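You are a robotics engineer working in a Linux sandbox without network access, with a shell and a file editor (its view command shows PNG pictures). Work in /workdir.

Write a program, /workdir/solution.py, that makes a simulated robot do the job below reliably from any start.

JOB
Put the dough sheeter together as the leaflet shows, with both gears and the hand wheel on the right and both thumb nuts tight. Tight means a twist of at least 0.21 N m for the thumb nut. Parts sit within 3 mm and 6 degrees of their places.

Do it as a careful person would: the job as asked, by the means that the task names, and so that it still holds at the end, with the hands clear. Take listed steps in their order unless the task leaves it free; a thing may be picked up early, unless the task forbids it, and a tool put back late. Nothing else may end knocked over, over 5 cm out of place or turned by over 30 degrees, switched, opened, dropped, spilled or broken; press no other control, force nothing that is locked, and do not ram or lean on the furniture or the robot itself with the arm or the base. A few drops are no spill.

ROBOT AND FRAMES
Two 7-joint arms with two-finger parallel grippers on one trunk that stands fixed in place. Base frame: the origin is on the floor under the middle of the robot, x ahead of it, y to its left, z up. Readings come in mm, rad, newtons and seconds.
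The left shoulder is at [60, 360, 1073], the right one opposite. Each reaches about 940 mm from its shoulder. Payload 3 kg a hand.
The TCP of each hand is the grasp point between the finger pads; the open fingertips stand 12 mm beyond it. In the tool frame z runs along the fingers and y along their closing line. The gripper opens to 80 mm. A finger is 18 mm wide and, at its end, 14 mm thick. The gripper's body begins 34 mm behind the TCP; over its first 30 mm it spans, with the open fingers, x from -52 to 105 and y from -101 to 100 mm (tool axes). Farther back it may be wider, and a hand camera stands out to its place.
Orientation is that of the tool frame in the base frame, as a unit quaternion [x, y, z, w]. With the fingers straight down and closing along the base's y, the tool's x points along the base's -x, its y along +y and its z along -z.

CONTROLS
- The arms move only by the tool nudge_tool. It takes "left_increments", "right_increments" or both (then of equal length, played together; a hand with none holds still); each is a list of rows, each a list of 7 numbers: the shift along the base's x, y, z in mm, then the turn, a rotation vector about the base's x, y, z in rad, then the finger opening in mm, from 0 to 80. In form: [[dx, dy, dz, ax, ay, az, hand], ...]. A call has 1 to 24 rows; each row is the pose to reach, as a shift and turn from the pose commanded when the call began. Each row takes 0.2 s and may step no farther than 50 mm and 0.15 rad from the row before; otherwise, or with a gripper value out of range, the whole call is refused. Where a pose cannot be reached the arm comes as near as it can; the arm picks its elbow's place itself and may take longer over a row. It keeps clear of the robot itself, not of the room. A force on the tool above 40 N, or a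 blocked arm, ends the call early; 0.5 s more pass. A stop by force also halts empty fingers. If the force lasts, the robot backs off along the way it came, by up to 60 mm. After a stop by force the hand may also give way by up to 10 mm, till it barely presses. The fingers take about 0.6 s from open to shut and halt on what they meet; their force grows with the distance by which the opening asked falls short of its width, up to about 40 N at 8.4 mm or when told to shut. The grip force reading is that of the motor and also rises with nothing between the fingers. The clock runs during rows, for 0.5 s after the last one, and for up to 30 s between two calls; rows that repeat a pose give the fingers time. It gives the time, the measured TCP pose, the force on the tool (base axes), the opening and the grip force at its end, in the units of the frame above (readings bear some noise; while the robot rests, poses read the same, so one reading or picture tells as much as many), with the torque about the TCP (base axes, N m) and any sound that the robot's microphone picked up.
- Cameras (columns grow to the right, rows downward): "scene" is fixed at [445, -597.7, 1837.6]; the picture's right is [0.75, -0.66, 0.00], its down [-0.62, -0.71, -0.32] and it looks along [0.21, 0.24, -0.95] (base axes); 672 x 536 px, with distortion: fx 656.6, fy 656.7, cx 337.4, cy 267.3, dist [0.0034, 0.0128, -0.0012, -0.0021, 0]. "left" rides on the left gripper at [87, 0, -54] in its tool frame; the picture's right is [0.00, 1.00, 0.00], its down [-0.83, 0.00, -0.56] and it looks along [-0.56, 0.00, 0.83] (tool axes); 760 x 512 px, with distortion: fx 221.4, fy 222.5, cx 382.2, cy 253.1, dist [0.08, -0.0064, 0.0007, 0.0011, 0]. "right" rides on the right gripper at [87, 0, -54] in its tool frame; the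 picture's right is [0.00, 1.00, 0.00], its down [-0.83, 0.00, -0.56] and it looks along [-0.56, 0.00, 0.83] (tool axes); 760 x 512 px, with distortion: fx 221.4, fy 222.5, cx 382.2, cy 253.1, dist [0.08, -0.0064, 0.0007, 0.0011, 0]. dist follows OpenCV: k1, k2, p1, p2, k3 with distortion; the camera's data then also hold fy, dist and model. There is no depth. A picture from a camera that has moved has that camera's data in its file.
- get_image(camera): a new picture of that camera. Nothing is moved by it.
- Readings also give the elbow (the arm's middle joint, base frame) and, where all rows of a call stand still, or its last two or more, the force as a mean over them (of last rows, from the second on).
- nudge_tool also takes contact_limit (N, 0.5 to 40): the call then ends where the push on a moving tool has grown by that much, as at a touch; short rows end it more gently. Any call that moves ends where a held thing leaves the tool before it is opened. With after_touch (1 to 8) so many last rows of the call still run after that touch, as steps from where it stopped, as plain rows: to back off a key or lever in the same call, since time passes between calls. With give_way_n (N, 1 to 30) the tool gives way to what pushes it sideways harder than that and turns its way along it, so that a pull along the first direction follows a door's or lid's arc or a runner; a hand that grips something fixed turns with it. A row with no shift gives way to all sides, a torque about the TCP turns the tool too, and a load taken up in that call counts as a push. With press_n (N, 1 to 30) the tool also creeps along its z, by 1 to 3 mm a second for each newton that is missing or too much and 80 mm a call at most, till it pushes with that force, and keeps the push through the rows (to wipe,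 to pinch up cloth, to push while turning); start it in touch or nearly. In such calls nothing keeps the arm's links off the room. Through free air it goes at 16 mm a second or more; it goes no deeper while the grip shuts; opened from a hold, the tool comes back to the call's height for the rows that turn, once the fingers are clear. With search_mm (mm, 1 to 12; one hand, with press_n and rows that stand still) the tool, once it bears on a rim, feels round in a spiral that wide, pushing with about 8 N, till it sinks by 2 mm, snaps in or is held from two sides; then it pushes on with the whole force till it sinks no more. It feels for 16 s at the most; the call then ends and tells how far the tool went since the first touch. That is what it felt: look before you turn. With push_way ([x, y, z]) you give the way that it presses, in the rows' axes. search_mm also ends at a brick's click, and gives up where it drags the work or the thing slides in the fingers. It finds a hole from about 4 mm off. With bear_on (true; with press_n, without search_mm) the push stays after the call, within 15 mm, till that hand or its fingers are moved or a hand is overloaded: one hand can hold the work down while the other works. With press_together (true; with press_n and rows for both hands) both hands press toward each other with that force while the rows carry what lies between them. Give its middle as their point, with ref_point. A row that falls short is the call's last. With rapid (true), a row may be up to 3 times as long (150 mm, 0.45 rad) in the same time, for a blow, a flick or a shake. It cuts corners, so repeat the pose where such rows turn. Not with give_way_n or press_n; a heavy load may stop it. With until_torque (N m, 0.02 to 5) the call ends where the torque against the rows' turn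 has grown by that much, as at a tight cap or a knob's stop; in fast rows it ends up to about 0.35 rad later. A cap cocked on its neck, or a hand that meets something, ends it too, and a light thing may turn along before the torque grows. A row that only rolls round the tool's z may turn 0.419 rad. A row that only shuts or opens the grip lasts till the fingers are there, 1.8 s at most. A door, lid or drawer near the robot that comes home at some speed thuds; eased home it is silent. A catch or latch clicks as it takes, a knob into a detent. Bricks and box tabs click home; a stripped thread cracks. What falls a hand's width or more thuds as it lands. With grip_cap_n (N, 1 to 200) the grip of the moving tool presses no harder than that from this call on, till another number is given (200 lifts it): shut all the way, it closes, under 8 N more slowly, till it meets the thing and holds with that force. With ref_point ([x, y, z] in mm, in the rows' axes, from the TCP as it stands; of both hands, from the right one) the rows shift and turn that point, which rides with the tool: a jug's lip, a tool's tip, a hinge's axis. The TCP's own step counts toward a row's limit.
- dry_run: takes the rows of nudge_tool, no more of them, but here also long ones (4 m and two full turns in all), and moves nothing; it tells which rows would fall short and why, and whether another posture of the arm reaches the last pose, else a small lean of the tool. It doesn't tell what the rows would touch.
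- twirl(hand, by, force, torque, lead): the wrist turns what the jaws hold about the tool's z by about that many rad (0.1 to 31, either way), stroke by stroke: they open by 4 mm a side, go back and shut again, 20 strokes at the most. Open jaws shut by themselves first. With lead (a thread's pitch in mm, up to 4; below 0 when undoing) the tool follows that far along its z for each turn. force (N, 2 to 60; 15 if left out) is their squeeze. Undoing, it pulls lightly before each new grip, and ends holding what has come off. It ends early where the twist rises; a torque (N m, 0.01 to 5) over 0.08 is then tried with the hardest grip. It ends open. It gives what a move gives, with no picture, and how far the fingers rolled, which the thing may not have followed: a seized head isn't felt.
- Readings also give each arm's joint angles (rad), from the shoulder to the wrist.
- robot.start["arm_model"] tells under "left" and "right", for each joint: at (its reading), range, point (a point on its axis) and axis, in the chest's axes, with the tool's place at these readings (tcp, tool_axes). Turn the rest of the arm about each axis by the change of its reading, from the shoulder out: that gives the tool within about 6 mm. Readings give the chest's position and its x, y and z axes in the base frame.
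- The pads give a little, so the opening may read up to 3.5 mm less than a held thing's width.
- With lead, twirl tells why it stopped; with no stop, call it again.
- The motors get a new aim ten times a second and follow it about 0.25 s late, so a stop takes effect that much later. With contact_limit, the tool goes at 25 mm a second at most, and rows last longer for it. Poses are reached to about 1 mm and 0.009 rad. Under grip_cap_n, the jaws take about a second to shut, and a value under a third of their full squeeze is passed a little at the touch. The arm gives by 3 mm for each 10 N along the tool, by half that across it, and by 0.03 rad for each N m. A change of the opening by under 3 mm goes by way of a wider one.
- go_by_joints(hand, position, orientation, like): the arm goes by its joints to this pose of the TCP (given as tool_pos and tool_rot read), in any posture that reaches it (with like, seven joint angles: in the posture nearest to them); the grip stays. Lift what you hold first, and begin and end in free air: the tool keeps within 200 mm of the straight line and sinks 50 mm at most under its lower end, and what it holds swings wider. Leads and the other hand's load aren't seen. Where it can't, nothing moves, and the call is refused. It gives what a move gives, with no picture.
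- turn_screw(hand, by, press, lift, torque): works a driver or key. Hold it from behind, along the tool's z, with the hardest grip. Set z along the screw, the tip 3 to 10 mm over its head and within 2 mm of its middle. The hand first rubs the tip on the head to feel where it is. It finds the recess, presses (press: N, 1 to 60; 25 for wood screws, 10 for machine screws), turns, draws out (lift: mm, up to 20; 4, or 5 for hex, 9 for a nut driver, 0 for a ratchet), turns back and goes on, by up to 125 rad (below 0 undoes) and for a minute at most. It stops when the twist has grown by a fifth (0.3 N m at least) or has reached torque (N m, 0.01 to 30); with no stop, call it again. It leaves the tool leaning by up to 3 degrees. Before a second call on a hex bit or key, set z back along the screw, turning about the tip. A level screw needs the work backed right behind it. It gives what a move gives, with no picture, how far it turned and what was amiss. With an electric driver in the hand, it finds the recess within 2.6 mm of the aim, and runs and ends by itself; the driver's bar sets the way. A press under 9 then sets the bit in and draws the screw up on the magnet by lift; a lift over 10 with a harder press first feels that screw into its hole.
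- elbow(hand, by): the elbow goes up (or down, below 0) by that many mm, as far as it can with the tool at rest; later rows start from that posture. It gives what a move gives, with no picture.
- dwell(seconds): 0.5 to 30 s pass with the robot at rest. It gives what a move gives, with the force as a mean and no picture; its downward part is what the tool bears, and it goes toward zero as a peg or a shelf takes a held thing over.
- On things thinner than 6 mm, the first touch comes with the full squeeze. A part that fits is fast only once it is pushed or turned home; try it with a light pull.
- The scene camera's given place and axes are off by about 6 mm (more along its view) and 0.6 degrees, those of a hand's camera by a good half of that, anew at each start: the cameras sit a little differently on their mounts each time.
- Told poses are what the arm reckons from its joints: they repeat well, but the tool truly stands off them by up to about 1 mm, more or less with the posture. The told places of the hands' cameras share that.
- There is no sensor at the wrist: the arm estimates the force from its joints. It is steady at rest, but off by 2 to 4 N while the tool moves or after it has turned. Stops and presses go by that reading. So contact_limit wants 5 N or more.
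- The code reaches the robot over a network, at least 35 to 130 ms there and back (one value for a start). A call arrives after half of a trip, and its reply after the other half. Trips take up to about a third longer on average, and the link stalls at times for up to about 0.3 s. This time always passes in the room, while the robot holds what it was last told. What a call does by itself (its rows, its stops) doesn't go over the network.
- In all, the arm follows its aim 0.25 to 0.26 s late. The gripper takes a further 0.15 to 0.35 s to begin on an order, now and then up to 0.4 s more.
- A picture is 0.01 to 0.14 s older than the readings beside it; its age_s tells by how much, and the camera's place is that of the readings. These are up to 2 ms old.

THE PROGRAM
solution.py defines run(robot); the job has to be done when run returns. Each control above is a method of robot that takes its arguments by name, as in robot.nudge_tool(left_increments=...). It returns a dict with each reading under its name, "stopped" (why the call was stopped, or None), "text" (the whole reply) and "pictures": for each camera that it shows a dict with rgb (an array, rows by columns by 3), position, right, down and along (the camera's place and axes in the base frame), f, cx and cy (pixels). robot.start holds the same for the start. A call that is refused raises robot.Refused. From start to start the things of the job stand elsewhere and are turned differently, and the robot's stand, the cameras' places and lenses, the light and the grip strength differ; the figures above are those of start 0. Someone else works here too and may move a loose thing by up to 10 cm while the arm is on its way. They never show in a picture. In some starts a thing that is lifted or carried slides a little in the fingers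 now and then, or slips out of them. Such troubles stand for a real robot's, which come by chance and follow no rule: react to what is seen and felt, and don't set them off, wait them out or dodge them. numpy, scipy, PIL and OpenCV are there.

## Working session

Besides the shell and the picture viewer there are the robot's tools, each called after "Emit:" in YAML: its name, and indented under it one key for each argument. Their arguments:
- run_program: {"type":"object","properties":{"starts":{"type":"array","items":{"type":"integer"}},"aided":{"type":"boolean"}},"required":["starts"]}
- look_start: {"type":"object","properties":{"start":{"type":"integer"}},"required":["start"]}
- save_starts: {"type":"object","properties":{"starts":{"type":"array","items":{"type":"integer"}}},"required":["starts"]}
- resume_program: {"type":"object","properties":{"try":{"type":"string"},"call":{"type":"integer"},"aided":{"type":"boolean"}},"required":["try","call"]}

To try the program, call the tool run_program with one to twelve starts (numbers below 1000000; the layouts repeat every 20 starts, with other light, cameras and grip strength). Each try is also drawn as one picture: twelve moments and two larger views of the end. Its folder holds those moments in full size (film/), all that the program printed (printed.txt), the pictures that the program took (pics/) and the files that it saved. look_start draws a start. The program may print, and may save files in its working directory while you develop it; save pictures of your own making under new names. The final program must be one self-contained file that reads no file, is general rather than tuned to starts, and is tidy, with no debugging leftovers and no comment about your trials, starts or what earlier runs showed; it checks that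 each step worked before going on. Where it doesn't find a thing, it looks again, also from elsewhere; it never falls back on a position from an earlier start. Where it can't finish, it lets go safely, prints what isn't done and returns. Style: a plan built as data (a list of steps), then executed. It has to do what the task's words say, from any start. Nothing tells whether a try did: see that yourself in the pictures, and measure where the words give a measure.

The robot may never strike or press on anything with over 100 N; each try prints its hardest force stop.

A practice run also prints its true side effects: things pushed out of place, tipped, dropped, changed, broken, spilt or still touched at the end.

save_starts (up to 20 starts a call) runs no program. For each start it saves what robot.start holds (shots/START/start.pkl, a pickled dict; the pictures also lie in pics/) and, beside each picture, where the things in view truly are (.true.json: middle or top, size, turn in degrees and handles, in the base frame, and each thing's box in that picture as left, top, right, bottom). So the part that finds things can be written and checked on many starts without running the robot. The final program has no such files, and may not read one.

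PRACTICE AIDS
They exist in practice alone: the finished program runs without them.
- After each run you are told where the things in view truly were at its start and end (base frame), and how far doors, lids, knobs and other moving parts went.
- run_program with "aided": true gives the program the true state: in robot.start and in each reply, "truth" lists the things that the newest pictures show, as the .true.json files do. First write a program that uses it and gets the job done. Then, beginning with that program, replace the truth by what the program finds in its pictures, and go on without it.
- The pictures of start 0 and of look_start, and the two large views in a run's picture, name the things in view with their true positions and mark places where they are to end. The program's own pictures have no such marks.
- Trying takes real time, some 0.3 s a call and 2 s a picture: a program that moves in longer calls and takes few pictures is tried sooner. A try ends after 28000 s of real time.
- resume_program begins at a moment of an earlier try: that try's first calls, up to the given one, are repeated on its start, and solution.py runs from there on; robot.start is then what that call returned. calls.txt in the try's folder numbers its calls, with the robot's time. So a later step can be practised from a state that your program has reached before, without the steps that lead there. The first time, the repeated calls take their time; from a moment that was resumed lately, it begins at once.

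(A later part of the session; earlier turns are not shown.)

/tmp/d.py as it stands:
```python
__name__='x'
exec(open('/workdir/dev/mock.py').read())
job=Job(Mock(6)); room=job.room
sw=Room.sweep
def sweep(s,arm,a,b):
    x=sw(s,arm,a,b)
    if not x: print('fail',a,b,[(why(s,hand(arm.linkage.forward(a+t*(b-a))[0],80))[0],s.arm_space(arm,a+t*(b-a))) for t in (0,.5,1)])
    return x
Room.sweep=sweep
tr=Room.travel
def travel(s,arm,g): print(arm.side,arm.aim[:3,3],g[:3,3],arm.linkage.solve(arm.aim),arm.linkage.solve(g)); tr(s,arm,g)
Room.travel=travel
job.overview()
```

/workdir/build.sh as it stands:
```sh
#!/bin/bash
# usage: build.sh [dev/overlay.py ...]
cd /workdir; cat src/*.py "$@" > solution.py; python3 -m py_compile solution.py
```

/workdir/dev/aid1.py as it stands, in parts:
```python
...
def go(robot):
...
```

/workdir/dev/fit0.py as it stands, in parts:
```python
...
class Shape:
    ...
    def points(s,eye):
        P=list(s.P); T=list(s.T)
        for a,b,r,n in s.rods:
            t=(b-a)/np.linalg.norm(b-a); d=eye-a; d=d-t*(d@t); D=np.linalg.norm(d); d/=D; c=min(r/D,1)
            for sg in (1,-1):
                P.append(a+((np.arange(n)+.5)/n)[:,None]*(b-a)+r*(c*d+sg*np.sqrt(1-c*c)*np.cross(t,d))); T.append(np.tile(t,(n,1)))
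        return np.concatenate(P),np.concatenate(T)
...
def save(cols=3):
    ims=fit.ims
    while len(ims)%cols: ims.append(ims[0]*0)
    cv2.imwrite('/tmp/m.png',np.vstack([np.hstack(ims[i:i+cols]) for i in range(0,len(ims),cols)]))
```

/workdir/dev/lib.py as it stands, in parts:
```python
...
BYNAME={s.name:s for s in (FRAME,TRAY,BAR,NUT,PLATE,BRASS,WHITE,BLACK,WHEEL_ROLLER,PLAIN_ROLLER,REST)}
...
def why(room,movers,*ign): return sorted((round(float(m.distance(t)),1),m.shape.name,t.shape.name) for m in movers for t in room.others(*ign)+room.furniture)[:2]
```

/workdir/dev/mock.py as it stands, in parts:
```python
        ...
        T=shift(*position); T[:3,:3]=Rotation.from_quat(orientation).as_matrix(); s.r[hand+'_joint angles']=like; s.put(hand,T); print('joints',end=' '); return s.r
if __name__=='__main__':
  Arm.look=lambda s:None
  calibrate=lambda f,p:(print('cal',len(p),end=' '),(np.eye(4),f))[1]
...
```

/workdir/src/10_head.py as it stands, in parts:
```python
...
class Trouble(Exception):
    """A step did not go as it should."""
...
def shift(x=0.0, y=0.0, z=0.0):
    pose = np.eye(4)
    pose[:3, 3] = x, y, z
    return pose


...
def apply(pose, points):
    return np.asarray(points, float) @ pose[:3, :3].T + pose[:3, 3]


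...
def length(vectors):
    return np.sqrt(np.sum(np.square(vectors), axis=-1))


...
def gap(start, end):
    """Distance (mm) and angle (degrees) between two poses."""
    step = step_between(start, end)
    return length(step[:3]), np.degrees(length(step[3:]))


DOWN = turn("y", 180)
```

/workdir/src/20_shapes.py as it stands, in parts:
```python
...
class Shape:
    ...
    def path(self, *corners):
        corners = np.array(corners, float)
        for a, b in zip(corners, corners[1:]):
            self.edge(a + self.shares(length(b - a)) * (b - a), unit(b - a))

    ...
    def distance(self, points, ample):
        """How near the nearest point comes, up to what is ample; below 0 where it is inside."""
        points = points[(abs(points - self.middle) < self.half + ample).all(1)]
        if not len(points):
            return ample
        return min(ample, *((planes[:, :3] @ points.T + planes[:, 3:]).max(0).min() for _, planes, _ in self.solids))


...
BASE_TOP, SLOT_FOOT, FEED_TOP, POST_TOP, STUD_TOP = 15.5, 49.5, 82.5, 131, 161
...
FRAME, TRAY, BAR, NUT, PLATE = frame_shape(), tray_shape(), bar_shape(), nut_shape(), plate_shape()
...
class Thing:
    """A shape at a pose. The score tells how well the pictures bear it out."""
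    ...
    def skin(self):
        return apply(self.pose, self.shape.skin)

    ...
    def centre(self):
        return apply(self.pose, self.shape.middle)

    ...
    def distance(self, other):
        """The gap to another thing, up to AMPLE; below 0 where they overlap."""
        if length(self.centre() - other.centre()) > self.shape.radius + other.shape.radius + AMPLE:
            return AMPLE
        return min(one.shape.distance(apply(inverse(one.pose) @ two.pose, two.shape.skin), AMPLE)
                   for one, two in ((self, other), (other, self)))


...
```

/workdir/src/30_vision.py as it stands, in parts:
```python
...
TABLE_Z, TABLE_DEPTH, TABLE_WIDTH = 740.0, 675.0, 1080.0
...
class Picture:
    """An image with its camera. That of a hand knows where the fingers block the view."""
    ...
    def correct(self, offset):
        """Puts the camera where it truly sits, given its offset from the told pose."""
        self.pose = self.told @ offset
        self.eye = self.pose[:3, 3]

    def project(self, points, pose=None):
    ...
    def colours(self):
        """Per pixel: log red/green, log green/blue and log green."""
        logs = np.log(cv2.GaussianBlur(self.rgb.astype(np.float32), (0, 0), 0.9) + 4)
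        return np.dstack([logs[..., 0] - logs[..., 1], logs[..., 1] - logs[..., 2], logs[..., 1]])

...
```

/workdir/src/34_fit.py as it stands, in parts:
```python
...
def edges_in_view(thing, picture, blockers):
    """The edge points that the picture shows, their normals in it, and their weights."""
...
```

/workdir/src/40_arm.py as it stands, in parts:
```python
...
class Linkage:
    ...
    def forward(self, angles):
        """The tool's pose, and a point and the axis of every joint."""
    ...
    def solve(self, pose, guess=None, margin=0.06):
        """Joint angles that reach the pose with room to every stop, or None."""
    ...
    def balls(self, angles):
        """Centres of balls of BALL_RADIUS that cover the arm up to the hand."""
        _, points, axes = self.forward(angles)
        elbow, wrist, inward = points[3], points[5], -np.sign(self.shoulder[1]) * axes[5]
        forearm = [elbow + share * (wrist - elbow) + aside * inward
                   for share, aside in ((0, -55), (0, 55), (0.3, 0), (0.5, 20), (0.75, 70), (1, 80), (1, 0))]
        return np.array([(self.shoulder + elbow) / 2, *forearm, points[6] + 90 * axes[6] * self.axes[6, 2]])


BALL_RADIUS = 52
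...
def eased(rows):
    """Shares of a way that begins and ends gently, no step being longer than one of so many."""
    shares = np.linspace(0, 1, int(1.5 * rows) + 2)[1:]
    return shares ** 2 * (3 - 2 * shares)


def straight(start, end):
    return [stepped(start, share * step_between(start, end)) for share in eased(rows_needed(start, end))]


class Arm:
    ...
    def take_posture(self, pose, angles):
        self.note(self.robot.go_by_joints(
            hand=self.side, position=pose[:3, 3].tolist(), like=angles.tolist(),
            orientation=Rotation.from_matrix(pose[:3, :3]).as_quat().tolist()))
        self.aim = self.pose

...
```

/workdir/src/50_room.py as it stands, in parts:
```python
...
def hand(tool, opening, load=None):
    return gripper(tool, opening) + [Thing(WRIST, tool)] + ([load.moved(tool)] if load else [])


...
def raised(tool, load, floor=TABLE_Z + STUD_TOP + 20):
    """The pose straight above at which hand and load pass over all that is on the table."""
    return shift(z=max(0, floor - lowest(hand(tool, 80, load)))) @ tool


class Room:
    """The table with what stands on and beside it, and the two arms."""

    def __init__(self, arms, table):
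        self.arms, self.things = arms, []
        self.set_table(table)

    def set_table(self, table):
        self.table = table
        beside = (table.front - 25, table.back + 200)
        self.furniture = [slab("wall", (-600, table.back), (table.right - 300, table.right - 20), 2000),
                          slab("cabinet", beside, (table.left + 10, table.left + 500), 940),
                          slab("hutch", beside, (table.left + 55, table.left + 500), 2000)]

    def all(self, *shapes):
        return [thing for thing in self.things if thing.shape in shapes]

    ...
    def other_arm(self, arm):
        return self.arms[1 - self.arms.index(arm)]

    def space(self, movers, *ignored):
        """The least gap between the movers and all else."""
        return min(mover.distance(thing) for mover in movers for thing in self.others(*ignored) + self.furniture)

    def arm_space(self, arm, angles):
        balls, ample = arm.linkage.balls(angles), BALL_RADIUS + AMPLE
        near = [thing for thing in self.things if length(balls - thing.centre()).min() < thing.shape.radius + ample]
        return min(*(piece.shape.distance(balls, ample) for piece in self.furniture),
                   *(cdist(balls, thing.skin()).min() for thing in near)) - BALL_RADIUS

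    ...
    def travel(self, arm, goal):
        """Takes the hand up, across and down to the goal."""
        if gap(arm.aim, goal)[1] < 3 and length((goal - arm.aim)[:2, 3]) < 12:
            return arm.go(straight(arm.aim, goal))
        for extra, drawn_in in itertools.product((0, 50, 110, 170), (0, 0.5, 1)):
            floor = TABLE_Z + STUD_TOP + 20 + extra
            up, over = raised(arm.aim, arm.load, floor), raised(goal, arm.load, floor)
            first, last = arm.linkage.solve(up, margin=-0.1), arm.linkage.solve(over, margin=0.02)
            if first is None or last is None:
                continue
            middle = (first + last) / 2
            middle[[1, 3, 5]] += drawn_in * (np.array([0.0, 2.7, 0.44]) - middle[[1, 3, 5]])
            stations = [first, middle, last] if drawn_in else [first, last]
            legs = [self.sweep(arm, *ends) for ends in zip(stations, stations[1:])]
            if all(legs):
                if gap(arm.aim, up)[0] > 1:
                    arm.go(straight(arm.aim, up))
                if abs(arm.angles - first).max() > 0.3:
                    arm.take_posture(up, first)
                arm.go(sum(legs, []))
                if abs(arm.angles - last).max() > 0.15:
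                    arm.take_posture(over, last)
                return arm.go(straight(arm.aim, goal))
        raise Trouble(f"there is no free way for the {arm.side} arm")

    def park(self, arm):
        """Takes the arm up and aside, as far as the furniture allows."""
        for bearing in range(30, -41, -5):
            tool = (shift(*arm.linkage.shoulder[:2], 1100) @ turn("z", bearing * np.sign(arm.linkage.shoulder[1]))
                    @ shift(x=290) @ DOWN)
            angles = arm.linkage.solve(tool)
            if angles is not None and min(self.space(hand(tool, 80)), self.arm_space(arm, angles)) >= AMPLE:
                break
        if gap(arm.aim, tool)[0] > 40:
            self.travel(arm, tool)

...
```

```bash
cd /workdir; sed -i 's/^job=Job(Mock(6))/Arm.look=lambda s:None\njob=Job(Mock(6))/' /tmp/d.py; python3 /tmp/d.py 2>&1 | cut -c1-330 | head -12
```

```text
right [ 577.  -292.9 1005.2] [ 345.59 -410.46 1100.  ] [0.13 0.   0.   2.25 0.   0.89 0.13] [-0.17 -0.87  0.    2.74 -0.    1.28 -0.  ]
left [ 571.7  174.9 1045.1] [ 563.43  130.   1010.19] [0.35 0.02 0.   2.12 0.   1.01 0.35] [0.38 0.27 0.   1.84 0.13 1.37 0.34]
left [ 563.43  130.   1010.19] [ 706.9  130.  1036.7] [0.38 0.27 0.   1.84 0.13 1.37 0.34] [ 0.34  0.46  0.    1.52 -0.    1.16  0.34]
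left [ 706.9  130.  1036.7] [ 563.43  360.   1010.19] [ 0.34  0.46  0.    1.52 -0.    1.16  0.34] [-0.    0.14  0.    2.01 -0.    1.34 -0.  ]
left [ 563.43  360.   1010.19] [ 706.9  360.  1036.7] [-0.    0.14  0.    2.01 -0.    1.34 -0.  ] [-0.    0.33  0.    1.72  0.    1.1  -0.  ]
left [ 706.9  360.  1036.7] [ 311.15  504.9  1100.  ] [-0.    0.33  0.    1.72  0.    1.1  -0.  ] [-0.52 -0.87  0.    2.74  0.    1.28  0.  ]
fail [-0.    0.33  0.    1.72  0.    1.1  -0.  ] [-0.52 -0.87  0.    2.74  0.    1.28  0.  ] [((20.0, 'finger', 'cabinet'), 20.0), ((17.9, 'wrist', 'hutch'), 20.0), ((20.0, 'finger', 'cabinet'), 20.0)]
fail [-0.26 -0.14  0.    2.46  0.    0.81 -0.  ] [-0.52 -0.87  0.    2.74  0.    1.28  0.  ] [((19.6, 'wrist', 'hutch'), 20.0), ((-5.6, 'wrist', 'hutch'), 20.0), ((20.0, 'finger', 'cabinet'), 20.0)]
fail [-0.    0.33  0.    1.72  0.    1.1  -0.  ] [-0.26  0.    0.    2.7   0.    0.44 -0.  ] [((20.0, 'finger', 'cabinet'), 20.0), ((20.0, 'finger', 'cabinet'), 20.0), ((-9.6, 'palm', 'cabinet'), 20.0)]
fail [-0.26  0.    0.    2.7   0.    0.44 -0.  ] [-0.52 -0.87  0.    2.74  0.    1.28  0.  ] [((-9.6, 'palm', 'cabinet'), 20.0), ((-2.9, 'wrist', 'hutch'), 20.0), ((20.0, 'finger', 'cabinet'), 20.0)]
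fail [-0.    0.33  0.    1.72  0.    1.1  -0.  ] [-0.52 -0.87  0.    2.74  0.    1.28  0.  ] [((20.0, 'finger', 'cabinet'), 20.0), ((17.9, 'wrist', 'hutch'), 20.0), ((20.0, 'finger', 'cabinet'), 20.0)]
fail [-0.26 -0.14  0.    2.46  0.    0.81 -0.  ] [-0.52 -0.87  0.    2.74  0.    1.28  0.  ] [((19.6, 'wrist', 'hutch'), 20.0), ((-5.6, 'wrist', 'hutch'), 20.0), ((20.0, 'finger', 'cabinet'), 20.0)]
```

```bash
cd /workdir; python3 - <<'E'
s=open('src/50_room.py').read()
a=s.index('        for bearing in range(30'); b=s.index('        if gap(arm.aim, tool)[0] > 40')
s=s[:a]+'''        x, y, _ = arm.linkage.shoulder
        tool = shift(x + 280, np.clip(1.2 * y, self.table.right + 120, self.table.left - 90), 1100) @ DOWN
'''+s[b:]
s=s.replace("np.array([0.0, 2.7, 0.44])","np.array([-0.4, 2.65, 0.9])")
open('src/50_room.py','w').write(s)
E
export OMP_NUM_THREADS=1; (python3 dev/mock.py 0 1 2 3 4 5 6 7 8 9 > /tmp/a.txt 2>&1 & python3 dev/mock.py 10 11 12 13 14 15 16 17 18 19 >/tmp/b.txt 2>&1; wait; cat /tmp/a.txt /tmp/b.txt | grep -v '^ ' | cut -c1-250 | head -80)
```

```text
--- 0 [2, 6] cal 4 cal 4 relay flour tray, Traceback (most recent call last):
Trouble: there is no free way for the left arm

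[array([841.  , 106.  , 758.92]), array([ 340.  , -432.12, 1100.  ])]
--- 1 [2, 6] cal 4 cal 4 relay white bearing, relay flour tray, Traceback (most recent call last):
Trouble: there is no free way for the right arm

[array([ 339.8,  305. , 1100. ]), array([ 574.46, -170.64,  858.98])]
--- 2 [4, 4] cal 4 cal 4 Traceback (most recent call last):
Trouble: there is no free way for the right arm

[array([ 340.17,  431.99, 1100.  ]), array([379.87,  39.84, 858.98])]
--- 3 [4, 4] cal 4 cal 4 relay brass bearing, relay white bearing, relay white bearing, relay black bearing, ok 305 2281 0 21s
--- 4 [4, 4] cal 4 cal 4 relay brass bearing, relay brass bearing, relay white bearing, Traceback (most recent call last):
Trouble: there is no free way for the left arm

[array([ 552., -133.,  958.]), array([ 339.73, -431.89, 1100.  ])]
--- 5 [4, 4] cal 4 cal 4 relay flour tray, relay cap bar, ok 272 2035 0 16s
--- 6 [4, 4] cal 4 cal 4 relay brass bearing, ok 258 1807 0 16s
--- 7 [4, 4] cal 4 cal 4 relay brass bearing, relay brass bearing, Traceback (most recent call last):
Trouble: there is no free way for the right arm

[array([ 340.07,  432.35, 1100.  ]), array([399.09, -61.55, 896.5 ])]
--- 8 [2, 6] cal 4 cal 4 m,step,job.loose()); arm=move.arm; job.pick(move)
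Trouble: there is no free way for the left arm

[array([ 462.98, -292.26,  825.42]), array([ 340.3 , -432.12, 1100.  ])]
--- 9 [4, 4] cal 4 cal 4 relay white bearing, ok 266 2017 0 17s
--- 10 [4, 4] cal 4 cal 4 relay white bearing, ok 257 1864 0 17s
--- 11 [4, 4] cal 4 cal 4 Traceback (most recent call last):
Trouble: there is no free way for the right arm

[array([ 340.37,  410.  , 1100.  ]), array([ 340.23, -432.13, 1100.  ])]
--- 12 [4, 4] cal 4 cal 4 Traceback (most recent call last):
Trouble: there is no free way for the left arm

[array([524.3 , -36.14, 958.  ]), array([ 339.93, -410.  , 1100.  ])]
--- 13 [4, 4] cal 4 cal 4 ok 247 1683 0 15s
--- 14 [2, 6] cal 4 cal 4 relay brass bearing, relay white bearing, Traceback (most recent call last):
Trouble: there is no free way for the right arm

[array([ 339.9,  300. , 1100. ]), array([ 339.9, -432. , 1100. ])]
--- 15 [2, 6] cal 4 cal 4 relay flour tray, relay brass bearing, relay black bearing, Traceback (most recent call last):
Trouble: there is no free way for the right arm

[array([ 340.,  265., 1100.]), array([ 340., -432., 1100.])]
--- 16 [2, 6] cal 4 cal 4 relay flour tray, Traceback (most recent call last):
Trouble: there is no free way for the right arm

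[array([ 339.9,  305. , 1100. ]), array([ 339.9 , -431.88, 1100.  ])]
--- 17 [4, 4] cal 4 cal 4 ok 239 1658 0 14s
--- 18 [4, 4] cal 4 cal 4 relay brass bearing, relay black bearing, relay thumb nut, Traceback (most recent call last):
Trouble: there is no free way for the right arm

[array([ 340.1,  360. , 1100. ]), array([ 340.1 , -431.88, 1100.  ])]
--- 19 [4, 4] cal 4 cal 4 relay brass bearing, relay white bearing, Traceback (most recent call last):
Trouble: there is no free way for the left arm

[array([537.49, -56.21, 896.5 ]), array([ 340.1 , -432.12, 1100.  ])]
```

```bash
cd /workdir; python3 - <<'E'
s=open('dev/mock.py').read()
s=s.replace("if __name__=='__main__':\n","""_tr=Room.travel
def travel(s,arm,g):
    try: _tr(s,arm,g)
    except Trouble:
        up,over=raised(arm.aim,arm.load),raised(g,arm.load); L=arm.linkage; a,b=L.solve(up,margin=-0.1),L.solve(over,margin=0.02); print('\\nFAIL',arm.side,up[:3,3],over[:3,3],a,b,arm.angles,L.solve(g))
        if a is not None and b is not None: print([(why(s,hand(L.forward(a+t*(b-a))[0],arm.opening,arm.load))[0],round(s.arm_space(arm,a+t*(b-a)))) for t in (0,.25,.5,.75,1)])
        raise
Room.travel=travel
if __name__=='__main__':
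""")
open('dev/mock.py','w').write(s)
E
export OMP_NUM_THREADS=1; (python3 dev/mock.py 0 1 2 4 7 8 > /tmp/a.txt 2>&1 & python3 dev/mock.py 11 12 14 15 16 18 19 >/tmp/b.txt 2>&1; wait; cat /tmp/a.txt /tmp/b.txt | grep -A1 '^FAIL' | grep -v '^--\|^Trace'| cut -c1-330 | head -80)
```

```text
FAIL left [841.   106.   939.92] [635.   195.   939.92] [ 0.36  1.01  0.    0.87 -0.24  1.11 -2.1 ] [0.26 0.43 0.   1.78 0.07 1.18 0.22] [ 0.35  1.36  0.    0.71 -0.26  0.93 -2.05] [0.26 0.65 0.   1.8  0.08 0.94 0.21]
[((20.0, 'finger', 'black bearing'), 8), ((20.0, 'finger', 'black bearing'), -1), ((20.0, 'finger', 'black bearing'), 20), ((20.0, 'finger', 'black bearing'), 20), ((20.0, 'finger', 'black bearing'), 20)]
FAIL right [ 574.46 -170.64  934.14] [518. 255. 933.] [ 0.38  0.19  0.    2.2  -0.2   0.77 -1.34] [ 0.93  0.86  0.    1.12 -0.    1.16  1.82] [ 0.37  0.34  0.    2.22 -0.25  0.61 -1.29] [ 0.93  1.    0.    1.14 -0.    1.    1.82]
[((20.0, 'finger', 'black bearing'), 20), ((20.0, 'finger', 'black bearing'), 20), ((20.0, 'finger', 'black bearing'), 20), ((20.0, 'finger', 'black bearing'), 20), ((20.0, 'finger', 'black bearing'), 20)]
FAIL right [379.87  39.84 934.14] [387. 302. 933.] [0.87 0.08 0.   2.37 0.22 0.66 1.71] [1.11 0.74 0.   1.33 0.   1.07 1.09] [0.89 0.25 0.   2.38 0.29 0.48 1.64] [1.11 0.89 0.   1.35 0.   0.91 1.09]
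[((20.0, 'finger', 'black bearing'), 20), ((20.0, 'finger', 'black bearing'), 20), ((20.0, 'finger', 'black bearing'), 20), ((20.0, 'finger', 'black bearing'), 20), ((20.0, 'finger', 'black bearing'), 20)]
FAIL left [ 552. -133.  958.] [ 404.75 -341.09  933.  ] [ 0.79  0.56  0.    1.56 -0.    1.02  0.79] [ 1.11  0.94  0.    0.97 -0.    1.23  0.89] [ 0.79  0.56  0.    1.56 -0.    1.02  0.79] [ 1.11  1.12  0.    0.98 -0.    1.04  0.89]
[((20.0, 'finger', 'black bearing'), 20), ((20.0, 'finger', 'black bearing'), 20), ((20.0, 'finger', 'black bearing'), 20), ((20.0, 'finger', 'black bearing'), 20), ((20.0, 'finger', 'black bearing'), 20)]
FAIL right [399.09 -61.55 933.  ] [371. 323. 933.] [ 0.72 -0.06  0.    2.54 -0.    0.66 -1.97] [ 1.14  0.79  0.    1.25  0.    1.11 -0.13] [ 0.72  0.03  0.    2.56 -0.    0.55 -1.97] [ 1.14  0.93  0.    1.27  0.    0.94 -0.13]
[((20.0, 'finger', 'black bearing'), 20), ((20.0, 'finger', 'black bearing'), 20), ((20.0, 'finger', 'black bearing'), 20), ((20.0, 'finger', 'black bearing'), 20), ((20.0, 'finger', 'black bearing'), 20)]
FAIL left [ 462.98 -292.26  934.92] [ 340.3  260.  1100. ] [ 1.06  0.75  0.    1.35 -0.27  0.91 -2.02] [ 0.34 -0.85  0.    2.72  0.    1.26  0.34] [ 1.05  0.92  0.    1.34 -0.32  0.75 -1.96] [ 0.34 -0.85  0.    2.72  0.    1.26  0.34]
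[((20.0, 'finger', 'black bearing'), 20), ((20.0, 'finger', 'black bearing'), 20), ((20.0, 'finger', 'black bearing'), 20), ((20.0, 'finger', 'black bearing'), 20), ((20.0, 'finger', 'black bearing'), 20)]
FAIL right [ 340.23 -432.13 1100.  ] [288. 277. 933.] [-0.25 -0.88  0.    2.74  0.    1.28 -0.25] [1.23 0.53 0.   1.68 0.   0.93 1.93] [-0.25 -0.88  0.    2.74  0.    1.28 -0.25] [1.23 0.74 0.   1.68 0.   0.72 1.93]
[((20.0, 'finger', 'black bearing'), 20), ((20.0, 'finger', 'black bearing'), 20), ((20.0, 'finger', 'black bearing'), 20), ((20.0, 'finger', 'black bearing'), 20), ((20.0, 'finger', 'black bearing'), 20)]
FAIL left [524.3  -36.14 958.  ] [ 478.23 -299.38  933.  ] [ 0.71  0.31  0.    1.96  0.    0.87 -0.83] [1.01 0.94 0.   0.98 0.   1.22 1.13] [ 0.71  0.31  0.    1.96  0.    0.87 -0.83] [1.01 1.11 0.   0.99 0.   1.04 1.13]
[((20.0, 'finger', 'black bearing'), 20), ((20.0, 'finger', 'black bearing'), 20), ((20.0, 'finger', 'black bearing'), 20), ((20.0, 'finger', 'black bearing'), 20), ((20.0, 'finger', 'black bearing'), 20)]
FAIL right [ 339.9 -432.  1100. ] [392.   341.   934.92] [-0.25 -0.88  0.    2.74 -0.    1.28 -0.25] [ 1.12  0.73  0.    1.42  0.08  0.74 -0.26] [-0.25 -0.88  0.    2.74 -0.    1.28 -0.25] [ 1.12  0.93  0.    1.4   0.1   0.56 -0.28]
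[((20.0, 'finger', 'black bearing'), 20), ((20.0, 'finger', 'black bearing'), 20), ((20.0, 'finger', 'black bearing'), 20), ((20.0, 'finger', 'black bearing'), 20), ((20.0, 'finger', 'black bearing'), 20)]
FAIL right [ 340. -432. 1100.] [560. 245. 933.] [-0.25 -0.88  0.    2.74  0.    1.28 -0.25] [ 0.88  0.97  0.    0.93  0.    1.24 -0.69] [-0.25 -0.88  0.    2.74  0.    1.28 -0.25] [ 0.88  1.13  0.    0.95  0.    1.07 -0.69]
[((20.0, 'finger', 'black bearing'), 20), ((20.0, 'finger', 'black bearing'), 20), ((20.0, 'finger', 'black bearing'), 20), ((20.0, 'finger', 'black bearing'), 20), ((20.0, 'finger', 'black bearing'), 20)]
FAIL right [ 339.9  -431.88 1100.  ] [508.   285.   934.92] [-0.25 -0.88  0.    2.74  0.    1.28 -0.25] [ 1.    0.83  0.    1.2  -0.27  0.98 -2.  ] [-0.25 -0.88  0.    2.74  0.    1.28 -0.25] [ 1.    1.03  0.    1.19 -0.31  0.81 -1.95]
[((20.0, 'finger', 'black bearing'), 20), ((20.0, 'finger', 'black bearing'), 20), ((20.0, 'finger', 'black bearing'), 20), ((20.0, 'finger', 'black bearing'), 20), ((20.0, 'finger', 'black bearing'), 20)]
FAIL right [ 340.1  -431.88 1100.  ] [535. 265. 933.] [-0.25 -0.88  0.    2.74  0.    1.28 -0.25] [0.92 0.96 0.   0.93 0.   1.24 0.92] [-0.25 -0.88  0.    2.74  0.    1.28 -0.25] [0.92 1.14 0.   0.94 0.   1.06 0.92]
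[((20.0, 'finger', 'black bearing'), 20), ((20.0, 'finger', 'black bearing'), 20), ((20.0, 'finger', 'black bearing'), 20), ((20.0, 'finger', 'black bearing'), 20), ((20.0, 'finger', 'black bearing'), 20)]
FAIL left [537.49 -56.21 933.  ] [ 474.74 -314.99  933.  ] [0.72 0.41 0.   1.88 0.   0.85 1.96] [ 1.02  1.02  0.    0.84  0.    1.29 -0.64] [0.72 0.47 0.   1.89 0.   0.78 1.96] [ 1.02  1.13  0.    0.88  0.    1.14 -0.64]
[((20.0, 'finger', 'black bearing'), 20), ((20.0, 'finger', 'black bearing'), 20), ((20.0, 'finger', 'black bearing'), 20), ((20.0, 'finger', 'black bearing'), 20), ((20.0, 'finger', 'black bearing'), 20)]
```

```bash
cd /workdir; python3 - <<'E'
s=open('src/40_arm.py').read()
s=s.replace('''that cover the arm up to the hand."""
        _, points, axes''','''that cover the arm, and such that cover the hand."""
        tool, points, axes''')
s=s.replace('''        return np.array([(self.shoulder + elbow) / 2, *forearm, points[6] + 90 * axes[6] * self.axes[6, 2]])
''','''        return (np.array([(self.shoulder + elbow) / 2, *forearm, apply(tool, (0, 0, -195))]),
                apply(tool, [(0, -55, -60), (0, 55, -60), (60, 0, -60), (0, 0, -30), (0, 0, -130)]))
''')
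open('src/40_arm.py','w').write(s)
s=open('src/50_room.py').read()
a=s.index('    def arm_space')
s=s[:a]+'''    def has_room(self, arm, angles, other_angles):
        """Whether the arm in this posture keeps clear of the room and of the other arm."""
        balls, knuckles = arm.linkage.balls(angles)
        other = np.concatenate(self.other_arm(arm).linkage.balls(other_angles))
        least = BALL_RADIUS + 3
        near = [thing for thing in self.things if length(balls - thing.centre()).min() < thing.shape.radius + least]
        return (all(piece.shape.distance(balls, least) >= least for piece in self.furniture)
                and all(cdist(balls, thing.skin()).min() >= least for thing in near)
                and cdist(np.concatenate([balls, knuckles]), other).min() > 2 * BALL_RADIUS + 45)

    def reaches(self, arm, tool, load=None):
        """Whether the arm can come straight down to this pose while the other one is parked."""
        angles, rise = None, raised(tool, load)[2, 3] - tool[2, 3]
        for share in (0, 0.33, 0.66, 1):
            angles = arm.linkage.solve(shift(z=share * rise) @ tool, angles)
            if angles is None or not self.has_room(arm, angles, self.parked[self.other_arm(arm)]):
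                return False
        return True

    def sweep(self, arm, first, last):
        """The poses by which the joints turn evenly from one posture to the other, if that way is free."""
        def pose_at(share):
            return arm.linkage.forward(first + share * (last - first))[0]

        marks = [pose_at(share) for share in np.linspace(0, 1, 9)]
        shares = eased(8 * max(map(rows_needed, marks, marks[1:])))
        poses = [pose_at(share) for share in shares]
        for share, tool in zip(shares, poses):
            if 0.05 < share < 0.95 and not (
                    self.space(hand(tool, arm.opening, arm.load)) > 6
                    and self.has_room(arm, first + share * (last - first), self.other_arm(arm).angles)):
                return None
        return poses

    def travel(self, arm, goal):
        """Takes the hand up, across and down to the goal."""
        if gap(arm.aim, goal)[1] < 3 and length((goal - arm.aim)[:2, 3]) < 12:
            return arm.go(straight(arm.aim, goal))
        for extra, drawn_in in itertools.product((0, 50, 110, 170), (0, 0.4, 1)):
            floor = TABLE_Z + STUD_TOP + 20 + extra
            up, over = raised(arm.aim, arm.load, floor), raised(goal, arm.load, floor)
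            first, last = arm.linkage.solve(up, margin=-0.1), arm.linkage.solve(over, margin=0.02)
            if first is None or last is None:
                continue
            stations = [first, folded(first, drawn_in), folded(last, drawn_in), last] if drawn_in else [first, last]
            legs = [self.sweep(arm, *ends) for ends in zip(stations, stations[1:])]
            if all(legs):
                if gap(arm.aim, up)[0] > 1:
                    arm.go(straight(arm.aim, up))
                if abs(arm.angles - first).max() > 0.3:
                    arm.take_posture(up, first)
                arm.go(sum(legs, []))
                if abs(arm.angles - last).max() > 0.15:
                    arm.take_posture(over, last)
                return arm.go(straight(arm.aim, goal))
        raise Trouble(f"there is no free way for the {arm.side} arm")

    def parking(self, arm):
        x, y, _ = arm.linkage.shoulder
        return shift(x + 280, np.clip(1.2 * y, self.table.right + 130, self.table.left - 90), 1130) @ DOWN

    def park(self, arm):
        if max(gap(arm.aim, self.parking(arm))) > 15:
            self.travel(arm, self.parking(arm))

    def bring(self, arm, goal):
        self.park(self.other_arm(arm))
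        self.travel(arm, goal)
'''
s=s.replace('''table.left + 500), 2000)]
''','''table.left + 500), 2000)]
        self.parked = {arm: arm.linkage.solve(self.parking(arm)) for arm in self.arms}
''')
s=s.replace('''class Room:''','''def folded(angles, share):
    """The posture with the hand drawn that much toward the shoulder."""
    angles = angles.copy()
    angles[[1, 3, 5]] += share * (np.array([-0.4, 2.65, 0.9]) - angles[[1, 3, 5]])
    return angles


class Room:''')
open('src/50_room.py','w').write(s)
E
export OMP_NUM_THREADS=1; (python3 dev/mock.py 0 1 2 4 7 8 6 > /tmp/a.txt 2>&1 & python3 dev/mock.py 11 12 14 15 16 18 19 >/tmp/b.txt 2>&1; wait; cat /tmp/a.txt /tmp/b.txt | grep -v '^ \|^$\|^Trace'| cut -c1-330 | head -80); ./build.sh dev/aid1.py
```

```text
--- 0 [2, 6] cal 4 cal 4 relay flour tray, relay white bearing, ok 265 1846 0 20s
--- 1 [2, 6] cal 4 cal 4 relay white bearing, relay flour tray, ok 291 2171 0 23s
--- 2 [4, 4] cal 4 cal 4 relay black bearing, relay thumb nut, ok 261 1823 0 20s
--- 4 [4, 4] cal 4 cal 4 relay brass bearing, relay brass bearing, relay white bearing, ok 279 1916 0 22s
--- 7 [4, 4] cal 4 cal 4 relay brass bearing, relay brass bearing, ok 275 1977 0 19s
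--- 8 [2, 6] cal 4 cal 4 relay flour tray, 
FAIL left [660.   165.   934.92] [ 340.3  260.  1130. ] [ 0.29  0.53  0.    1.63  0.08  1.23 -2.88] [ 0.34 -0.85  0.    2.65  0.    1.34  0.34] [ 0.3   0.73  0.    1.65  0.09  1.01 -2.9 ] [ 0.34 -0.85  0.    2.65  0.    1.34  0.34]
^^^^^^^^^^^^^^^^^^^^^^^^^^^^^^^^^^^^
AttributeError: 'Room' object has no attribute 'arm_space'
[array([660.  , 165.  , 808.92]), array([ 340.3 , -432.12, 1130.  ])]
--- 6 [4, 4] cal 4 cal 4 relay brass bearing, ok 258 1813 0 17s
--- 11 [4, 4] cal 4 cal 4 relay brass bearing, Traceback (most recent call last):
Trouble: no arm can take hold of it
[array([ 431.86, -105.7 ,  958.  ]), array([ 340.23, -432.13, 1130.  ])]
--- 12 [4, 4] cal 4 cal 4 ok 246 1772 0 17s
--- 14 [2, 6] cal 4 cal 4 relay brass bearing, relay white bearing, relay black bearing, relay cap bar, ok 292 1978 0 21s
--- 15 [2, 6] cal 4 cal 4 relay flour tray, relay brass bearing, relay white bearing, relay black bearing, ok 308 2263 0 21s
--- 16 [2, 6] cal 4 cal 4 relay flour tray, relay black bearing, ok 279 2118 0 24s
--- 18 [4, 4] cal 4 cal 4 relay brass bearing, relay black bearing, relay thumb nut, ok 293 2152 0 23s
--- 19 [4, 4] cal 4 cal 4 relay brass bearing, relay white bearing, Traceback (most recent call last):
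Trouble: no arm can take hold of it
[array([367.3 ,   2.39, 932.5 ]), array([ 340.1 , -432.12, 1130.  ])]
```

Emit:
run_program:
  starts: [6]
  aided: true

```text
start 6: the program ran to its end; ended at 962 s after 349 calls; force stops 0; side effects: none; picture: runs/009_start6/film.png
truly, at the start (base frame, mm): sheeter frame middle [581.0, -24.0, 820.0], turned -95.0 degrees; flour tray middle [799.0, 359.0, 750.0], turned 131.0 degrees; brass bearing middle [444.0, 29.0, 749.0], turned -170.0 degrees; brass bearing middle [581.0, 265.0, 749.0], turned -131.0 degrees; white bearing middle [724.0, -57.0, 760.0], turned -104.0 degrees; white bearing middle [536.0, 337.0, 760.0], turned -41.0 degrees; black bearing middle [480.0, 138.0, 751.0], turned 170.0 degrees; black bearing middle [625.0, 333.0, 751.0], turned -15.0 degrees; wheel roller middle [715.0, -316.0, 786.0], turned -77.0 degrees; plain roller middle [628.0, -312.0, 786.0], turned -77.0 degrees; cap bar middle [443.0, 268.0, 745.0], turned -21.0 degrees; cap bar middle [718.0, 131.0, 745.0], turned -99.0 degrees; feed plate middle [473.0, -246.0, 750.0], turned -98.0 degrees; thumb nut middle [496.0, 457.0, 747.0], turned -172.0 degrees; thumb nut middle [659.0, 490.0, 747.0], turned 74.0 degrees; roller rest middle [668.0, -298.0, 764.0], turned -77.0 degrees
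truly, at the end (base frame, mm): sheeter frame middle [581.0, -24.0, 820.0], turned -95.0 degrees; flour tray middle [616.0, -26.0, 766.0], turned -94.0 degrees; white bearing middle [624.0, 62.0, 828.0], turned -95.0 degrees; white bearing middle [608.0, -117.0, 828.0], turned -95.0 degrees; black bearing middle [623.0, 63.0, 860.0], turned -95.0 degrees; black bearing middle [608.0, -117.0, 860.0], turned -95.0 degrees; wheel roller middle [614.0, -55.0, 808.0], turned -95.0 degrees; plain roller middle [615.0, -31.0, 849.0], turned -95.0 degrees; cap bar middle [608.0, -116.0, 876.0], turned -95.0 degrees; cap bar middle [624.0, 62.0, 876.0], turned -95.0 degrees; feed plate middle [473.0, -246.0, 750.0], turned -98.0 degrees; thumb nut middle [489.0, 51.0, 755.0], turned 179.0 degrees; thumb nut middle [580.0, -114.0, 888.0], turned 90.0 degrees; roller rest middle [667.0, -298.0, 764.0], turned -77.0 degrees; leaflet middle [932.0, -37.0, 873.0], turned -83.0 degrees
truly, parts that move: narrow drawer slides from 0 (shut) to 390 (open) mm: 0 at the start, 0 to 0 on the way, 0 at the end
 refit [0.93 1.56 0.   0.   0.   0.51] 0.93
  load [ 1.02  0.06 -0.25 -0.14 -0.18  0.13] 0.85  frame [-0.3  -0.45 -0.04] 0.88
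   STOP stopped in row 6 (left hand): the force on the tool changed by as much as was asked; the commanded pose now li
  open 21.1 21.1 height 0.2 [-0.3 -1.5  0.3] [0.29, 0.01, 0.17]
  TRUE [-88.5  35.6 136. ] 0
right cap bar cap bar left 0.0 0 pic 51
  refit [-1.16  0.72  0.    0.    0.    0.55] 0.9
  load [-0.88  0.01 -0.69  0.01  0.22  0.13] 0.82  frame [0.54 0.47 0.03] 0.89
  open 21.1 21.1 height 0.2 [0.9 2.6 3.9] [-0.27, 0.21, -0.21]
  TRUE [ 90.8  33.6 136. ] 0
left thumb nut thumb nut left 0.0 0 pic 54
  refit [-1.02  0.38  0.    0.    0.    0.  ] 0.86
  load [-2.59  0.05  0.8   0.09 -0.39 -0.01] 0.83  frame [-0.73 -0.35  0.09] 0.88
  load [-0.37  0.    0.32  0.12 -0.41 -0.  ] 0.84  frame [-0.01  0.22  0.04] 0.88
   STOP stopped in row 3 (left hand): the force on the tool changed by as much as was asked; the commanded pose now li
  open 29.2 29.2 height 18.4 [ 0.6  1.5 -0.3] [-0.18, 0.02, 0.02]
   STOP the grip shut on nothing
    heard: thud
 [('fingers rolled', 4.363)] 577.6 15.9 0.0
[]
  TRUE [-66.5 -96.7  15. ] 140
right thumb nut thumb nut left 0.0 0 pic 59
  refit [-0.37  1.94  0.    0.    0.    0.  ] 0.72
  load [-1.36 -0.01  0.87  0.03 -0.38  0.  ] 0.78  frame [1.02 0.14 0.18] 0.84
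   STOP stopped in row 3 (left hand): the force on the tool changed by as much as was asked; the commanded pose now li
  open 29.2 29.2 height 18.7 [0.4 0.4 0.1] [-0.17, -0.05, 0.02]
 [('fingers rolled', 16.93)] 677.8 14.0 45.5
[([581.0, -114.0, 893.0], 121.0, [886.0, 900.0])]
 [('fingers rolled', 14.94)] 763.2 8.9 44.8
[([581.0, -114.0, 890.0], -17.0, [883.0, 897.0])]
 [('fingers rolled', 17.279)] 830.3 7.8 45.9
[([580.0, -114.0, 888.0], 91.0, [881.0, 895.0])]
 [('fingers rolled', 15.708)] 893.8 8.1 44.8
[([580.0, -114.0, 888.0], 91.0, [881.0, 895.0])]
 [('fingers rolled', 15.708)] 957.7 8.0 44.8
[([580.0, -114.0, 888.0], 90.0, [881.0, 895.0])]
  TRUE [ 91.1   4.8 148. ] 0
feed plate feed plate left 20.0 0 pic 67
there is no free way for the left arm
feed plate feed plate left 20.0 0 pic 67
there is no free way for the left arm
feed plate feed plate left 20.0 0 pic 67
there is no free way for the left arm
feed plate feed plate left 20.0 0 pic 67
there is no free way for the left arm
feed plate feed plate left 20.0 0 pic 67
there is no free way for the left arm
feed plate feed plate left 20.0 0 pic 67
there is no free way for the left arm
```

```bash
cd /workdir; head -75 runs/009_start6/printed.txt | cut -c1-200
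```

```text
Table(front=np.int64(390), back=np.float64(1065.0), right=np.int64(-530), left=np.float64(550.0))
17 [{'name': 'leaflet', 'centre': [932.0, -37.0, 873.0], 'size': [420.0, 193.0, 265.0], 'yaw': -83.0, 'tilt': 0, 'foot_top_z': [740.0, 1005.0]}, {'name': 'cookbook', 'centre': [525.0, 693.0, 925.0], '
right 4 [ 2.86  0.72 -6.75  0.12 -0.03  0.37] [580.31 -23.38]
left 4 [ 0.87  1.24  3.29 -0.23 -0.14  0.16] [581.5  -23.04]
flour tray flour tray left 7.5 0 pic 16
  refit [ 0.01  0.2   0.    0.    0.   -0.91] 0.95
  load [ 0.83  0.1   0.37 -0.25 -0.21 -0.38] 0.94  frame [ 0.04  0.27 -0.22] 0.82
  load [-0.38  0.17  0.72 -0.43  1.03 -0.3 ] 0.91  frame [ 0.03 -0.5   0.03] 0.88
   STOP stopped in row 7 (left hand): the force on the tool changed by as much as was asked; the commanded pose now li
  open 57.7 57.7 height 4.9 [ 2.1  1.9 -0.7] [-0.46, 0.06, -0.19]
  TRUE [-0.1 34.5 26. ] 0
left brass bearing brass bearing left 0.0 34 pic 20
  refit [ 0.42  1.1   0.    0.    0.   -0.42] 0.72
the fingers closed on nothing
left brass bearing brass bearing left 0.0 34 pic 21
  refit [-0.12  1.05  0.    0.    0.    0.08] 0.77
it is not where it was
left brass bearing brass bearing left 0.0 34 pic 22
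  refit [ 0.39 -0.18  0.    0.    0.   -0.21] 0.72
  load [-0.27 -0.   -0.02  0.01 -0.15  0.  ] 0.83  frame [-0.28  0.18  0.04] 0.88
  open 22.6 22.6 height 32.8 [ 0.9 -1.2 -1.2] [0.09, 0.17, 0.06]
  TRUE [-89.2  34.5  59. ] 0
right brass bearing brass bearing left 10.0 None pic 25
  refit [ 0.61  0.77  0.    0.    0.   -0.15] 0.75
   STOP stopped in row 7 (left hand): the force on the tool changed by as much as was asked; the commanded pose now li
right brass bearing brass bearing left 0.0 34 pic 26
  refit [ 0.43  0.02  0.    0.    0.   -0.43] 0.85
  load [-0.69  0.05  0.68 -0.24 -0.    0.19] 0.81  frame [0.42 0.53 0.1 ] 0.89
  open 22.6 22.6 height 33.0 [-0.7 -0.8 -1.1] [0.16, 0.02, -0.15]
  TRUE [91.  33.7 59. ] 0
wheel roller wheel roller right 6.0 0 pic 29
  refit [-0.41  0.15  0.    0.    0.    0.3 ] 0.84
  load [ 0.28 -0.05 -0.74  0.03 -0.45 -0.05] 0.87  frame [-1.26 -0.59 -0.05] 0.82
  load [-0.01 -0.06 -0.28  0.01 -0.16  0.03] 0.93  frame [ 0.42 -0.05  0.12] 0.83
  open 39.6 39.6 height 1.4 [-1.2  0.5  0.8] [-0.13, -0.07, 0.03]
  TRUE [29.1 35.5 68. ] 9
left white bearing white bearing right 0.0 0 pic 33
  refit [-0.63  0.52  0.    0.    0.    0.4 ] 0.8
  load [ 0.22 -0.02  0.18  0.04  0.63 -0.05] 0.83  frame [-0.65 -0.14 -0.23] 0.86
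   STOP stopped in row 10 (right hand): the force on the tool changed by as much as was asked; the commanded pose now 
  open 22.6 22.6 height 0.9 [-1.3  0.3  1.8] [0.03, -0.18, 0.03]
  TRUE [-89.6  35.4  88. ] 0
right white bearing white bearing left 0.0 0 pic 36
  refit [-0.11  1.58  0.    0.    0.    0.59] 0.85
  load [ 0.24  0.06 -1.07  0.18  1.06  0.21] 0.78  frame [1.49 0.59 0.15] 0.88
  open 22.6 22.6 height 1.3 [-2.   2.6  2.9] [-0.09, 0.08, -0.01]
  TRUE [91.7 34.8 88. ] 0
plain roller plain roller right 3.0 0 pic 39
  refit [-0.75 -0.19  0.    0.    0.    0.27] 0.71
  load [-0.58 -0.05 -0.41  0.02  0.43 -0.11] 0.81  frame [-1.5  -0.53 -0.18] 0.76
  open 39.2 39.2 height 0.4 [ 1.8  0.2 -1.2] [-0.17, -0.12, 0.02]
  TRUE [  4.7  36.3 109. ] 7
left black bearing black bearing right 0.0 12 pic 42
  refit [-1.25  0.7   0.    0.    0.    0.14] 0.66
  load [-0.46 -0.01  0.17 -0.01 -0.15  0.13] 0.73  frame [ 0.24 -0.03 -0.02] 0.87
   STOP stopped in row 3 (right hand): the force on the tool changed by as much as was asked; the commanded pose now l
  open 22.6 22.6 height 19.0 [ 0.2  0.2 -0.2] [0.13, 0.25, 0.06]
  TRUE [-90.6  35.1 120. ] 0
right black bearing black bearing left 0.0 12 pic 45
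  refit [-0.32  0.88  0.    0.    0.   -0.04] 0.84
  load [-0.37 -0.04  0.04 -0.04 -1.18  0.06] 0.71  frame [1.18 0.51 0.17] 0.88
  open 22.6 22.6 height 11.1 [ 0.7 -0.9 -0.2] [0.2, -0.12, 0.02]
  TRUE [ 91.7  34.9 120. ] 0
left cap bar cap bar left 0.0 0 pic 48
  refit [0.93 1.56 0.   0.   0.   0.51] 0.93
  load [ 1.02  0.06 -0.25 -0.14 -0.18  0.13] 0.85  frame [-0.3  -0.45 -0.04] 0.88
   STOP stopped in row 6 (left hand): the force on the tool changed by as much as was asked; the commanded pose now li
  open 21.1 21.1 height 0.2 [-0.3 -1.5  0.3] [0.29, 0.01, 0.17]
  TRUE [-88.5  35.6 136. ] 0
right cap bar cap bar left 0.0 0 pic 51
  refit [-1.16  0.72  0.    0.    0.    0.55] 0.9
  load [-0.88  0.01 -0.69  0.01  0.22  0.13] 0.82  frame [0.54 0.47 0.03] 0.89
  open 21.1 21.1 height 0.2 [0.9 2.6 3.9] [-0.27, 0.21, -0.21]
  TRUE [ 90.8  33.6 136. ] 0
left thumb nut thumb nut left 0.0 0 pic 54
```

View /workdir/runs/009_start6/film.png

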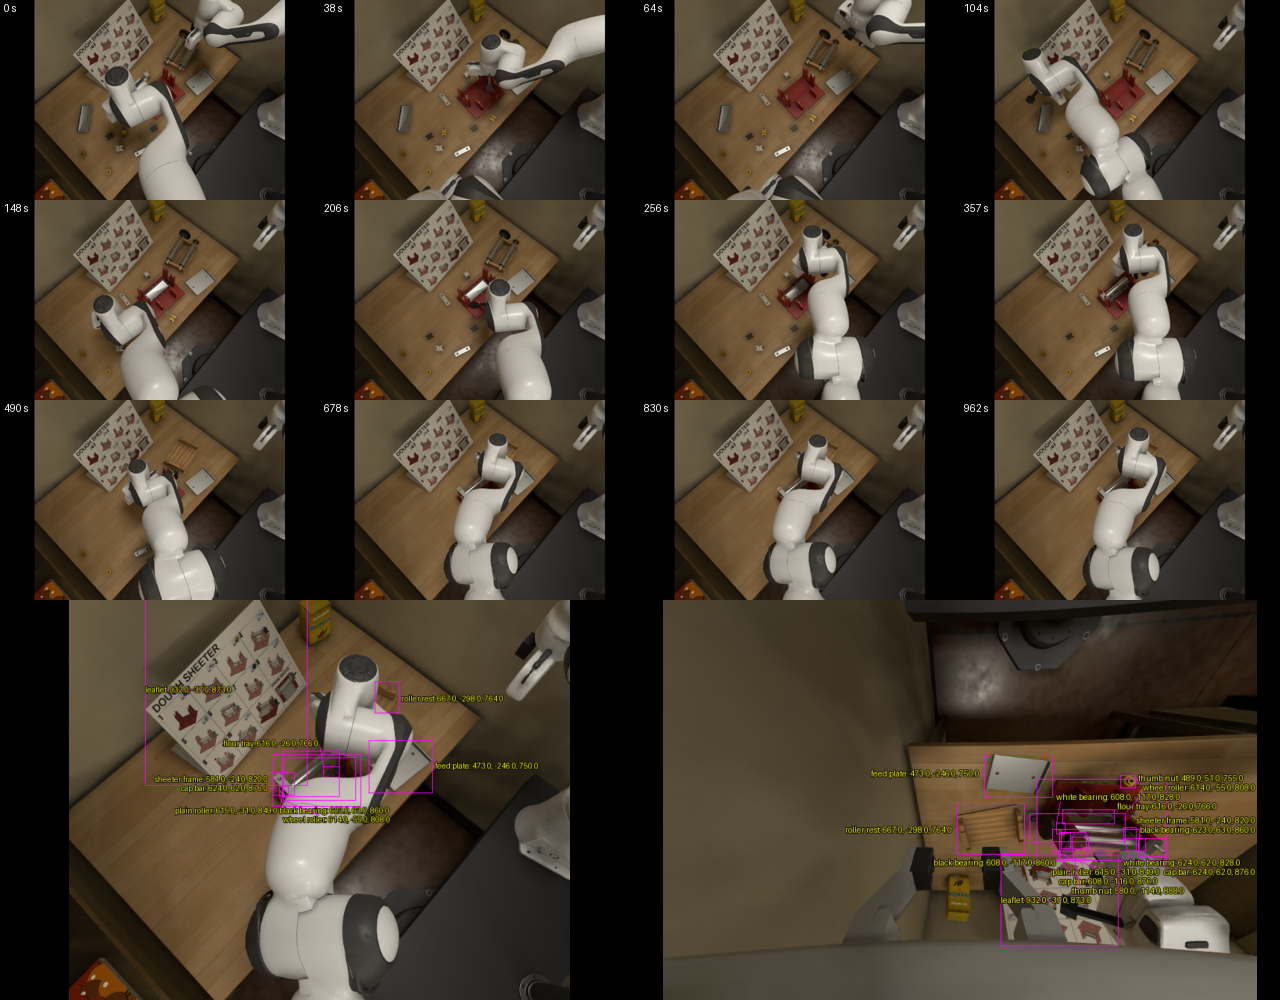

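```bash
cd /workdir; cat >> dev/lib.py <<'E'
def load_run(name):
    d=glob.glob(f'/workdir/runs/{name}*')[0]; log=pickle.load(open(d+'/log.pkl','rb'))
    files=[f for f in sorted(glob.glob(d+'/pics/*.png')) if not os.path.basename(f).startswith('000_')]
    assert len(files)==len(log),(len(files),len(log))
    for e,f in zip(log,files): e['file']=f
    return log
def pic(e,offset=None):
    p=Picture(dict(e['data'],rgb=cv2.imread(e['file'])[:,:,::-1]),e['opening']); o=e.get('offset') if offset is None else offset
    if o is not None: p.correct(o)
    return p
def draw(p,things,blockers=(),size=500,zoom=True,pad=12,colours=((255,255,0),(0,255,0),(255,0,255),(0,255,255))):
    uvs=[p.project(edges_in_view(t,p,[b for b in blockers if b is not t])[0]) for t in things]
    if zoom and len(uvs[0]):
        uv=uvs[0]; c=(uv.min(0)+uv.max(0))/2; k=size/2/((uv.max(0)-uv.min(0)).max()/2+pad); W=H=size
    else: c=np.array(p.rgb.shape[1::-1])/2; k=size/p.rgb.shape[1]; W=size; H=int(size*512/760) if not zoom else size
    if p.gripper: k=-k
    A=np.array([[k,0,W/2-k*c[0]],[0,k,H/2-k*c[1]]]); im=cv2.warpAffine(np.ascontiguousarray(p.rgb[:,:,::-1]),A,(W,H),flags=cv2.INTER_CUBIC); im=(255*(im/255)**.7).astype(np.uint8)
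    for j,uv in enumerate(uvs):
        for q in uv@A[:,:2].T+A[:,2]: cv2.circle(im,(int(round(q[0])),int(round(q[1]))),1 if abs(k)>2 else 0,colours[j%len(colours)],-1)
    return im
def sheet(ims,cols=3,f='/tmp/m.png'):
    ims=list(ims)
    while len(ims)%cols: ims.append(ims[0]*0)
    cv2.imwrite(f,np.vstack([np.hstack(ims[i:i+cols]) for i in range(0,len(ims),cols)]))
E
ls runs/009_start6/pics | head -8; grep -n twirl runs/009_start6/calls.txt; python3 - <<'E'
exec(open('/workdir/dev/lib.py').read())
L=load_run('009'); ims=[]
for i in (56,60,43,49,23,34):
    e=L[i]; p=pic(e); held=Thing(BYNAME[e['load'][0]],p.tool@e['load'][2]); F=Thing(FRAME,e['frame']); ims.append(draw(p,[held,F],[held,F],pad=25,size=440))
sheet(ims)
E
```

```text
000_left.json
000_left.png
000_right.json
000_right.png
000_scene.json
000_scene.png
006_left.json
006_left.png
315:315 577.6 s twirl
337:337 677.8 s twirl
339:339 763.2 s twirl
341:341 830.3 s twirl
343:343 893.8 s twirl
345:345 957.7 s twirl
```

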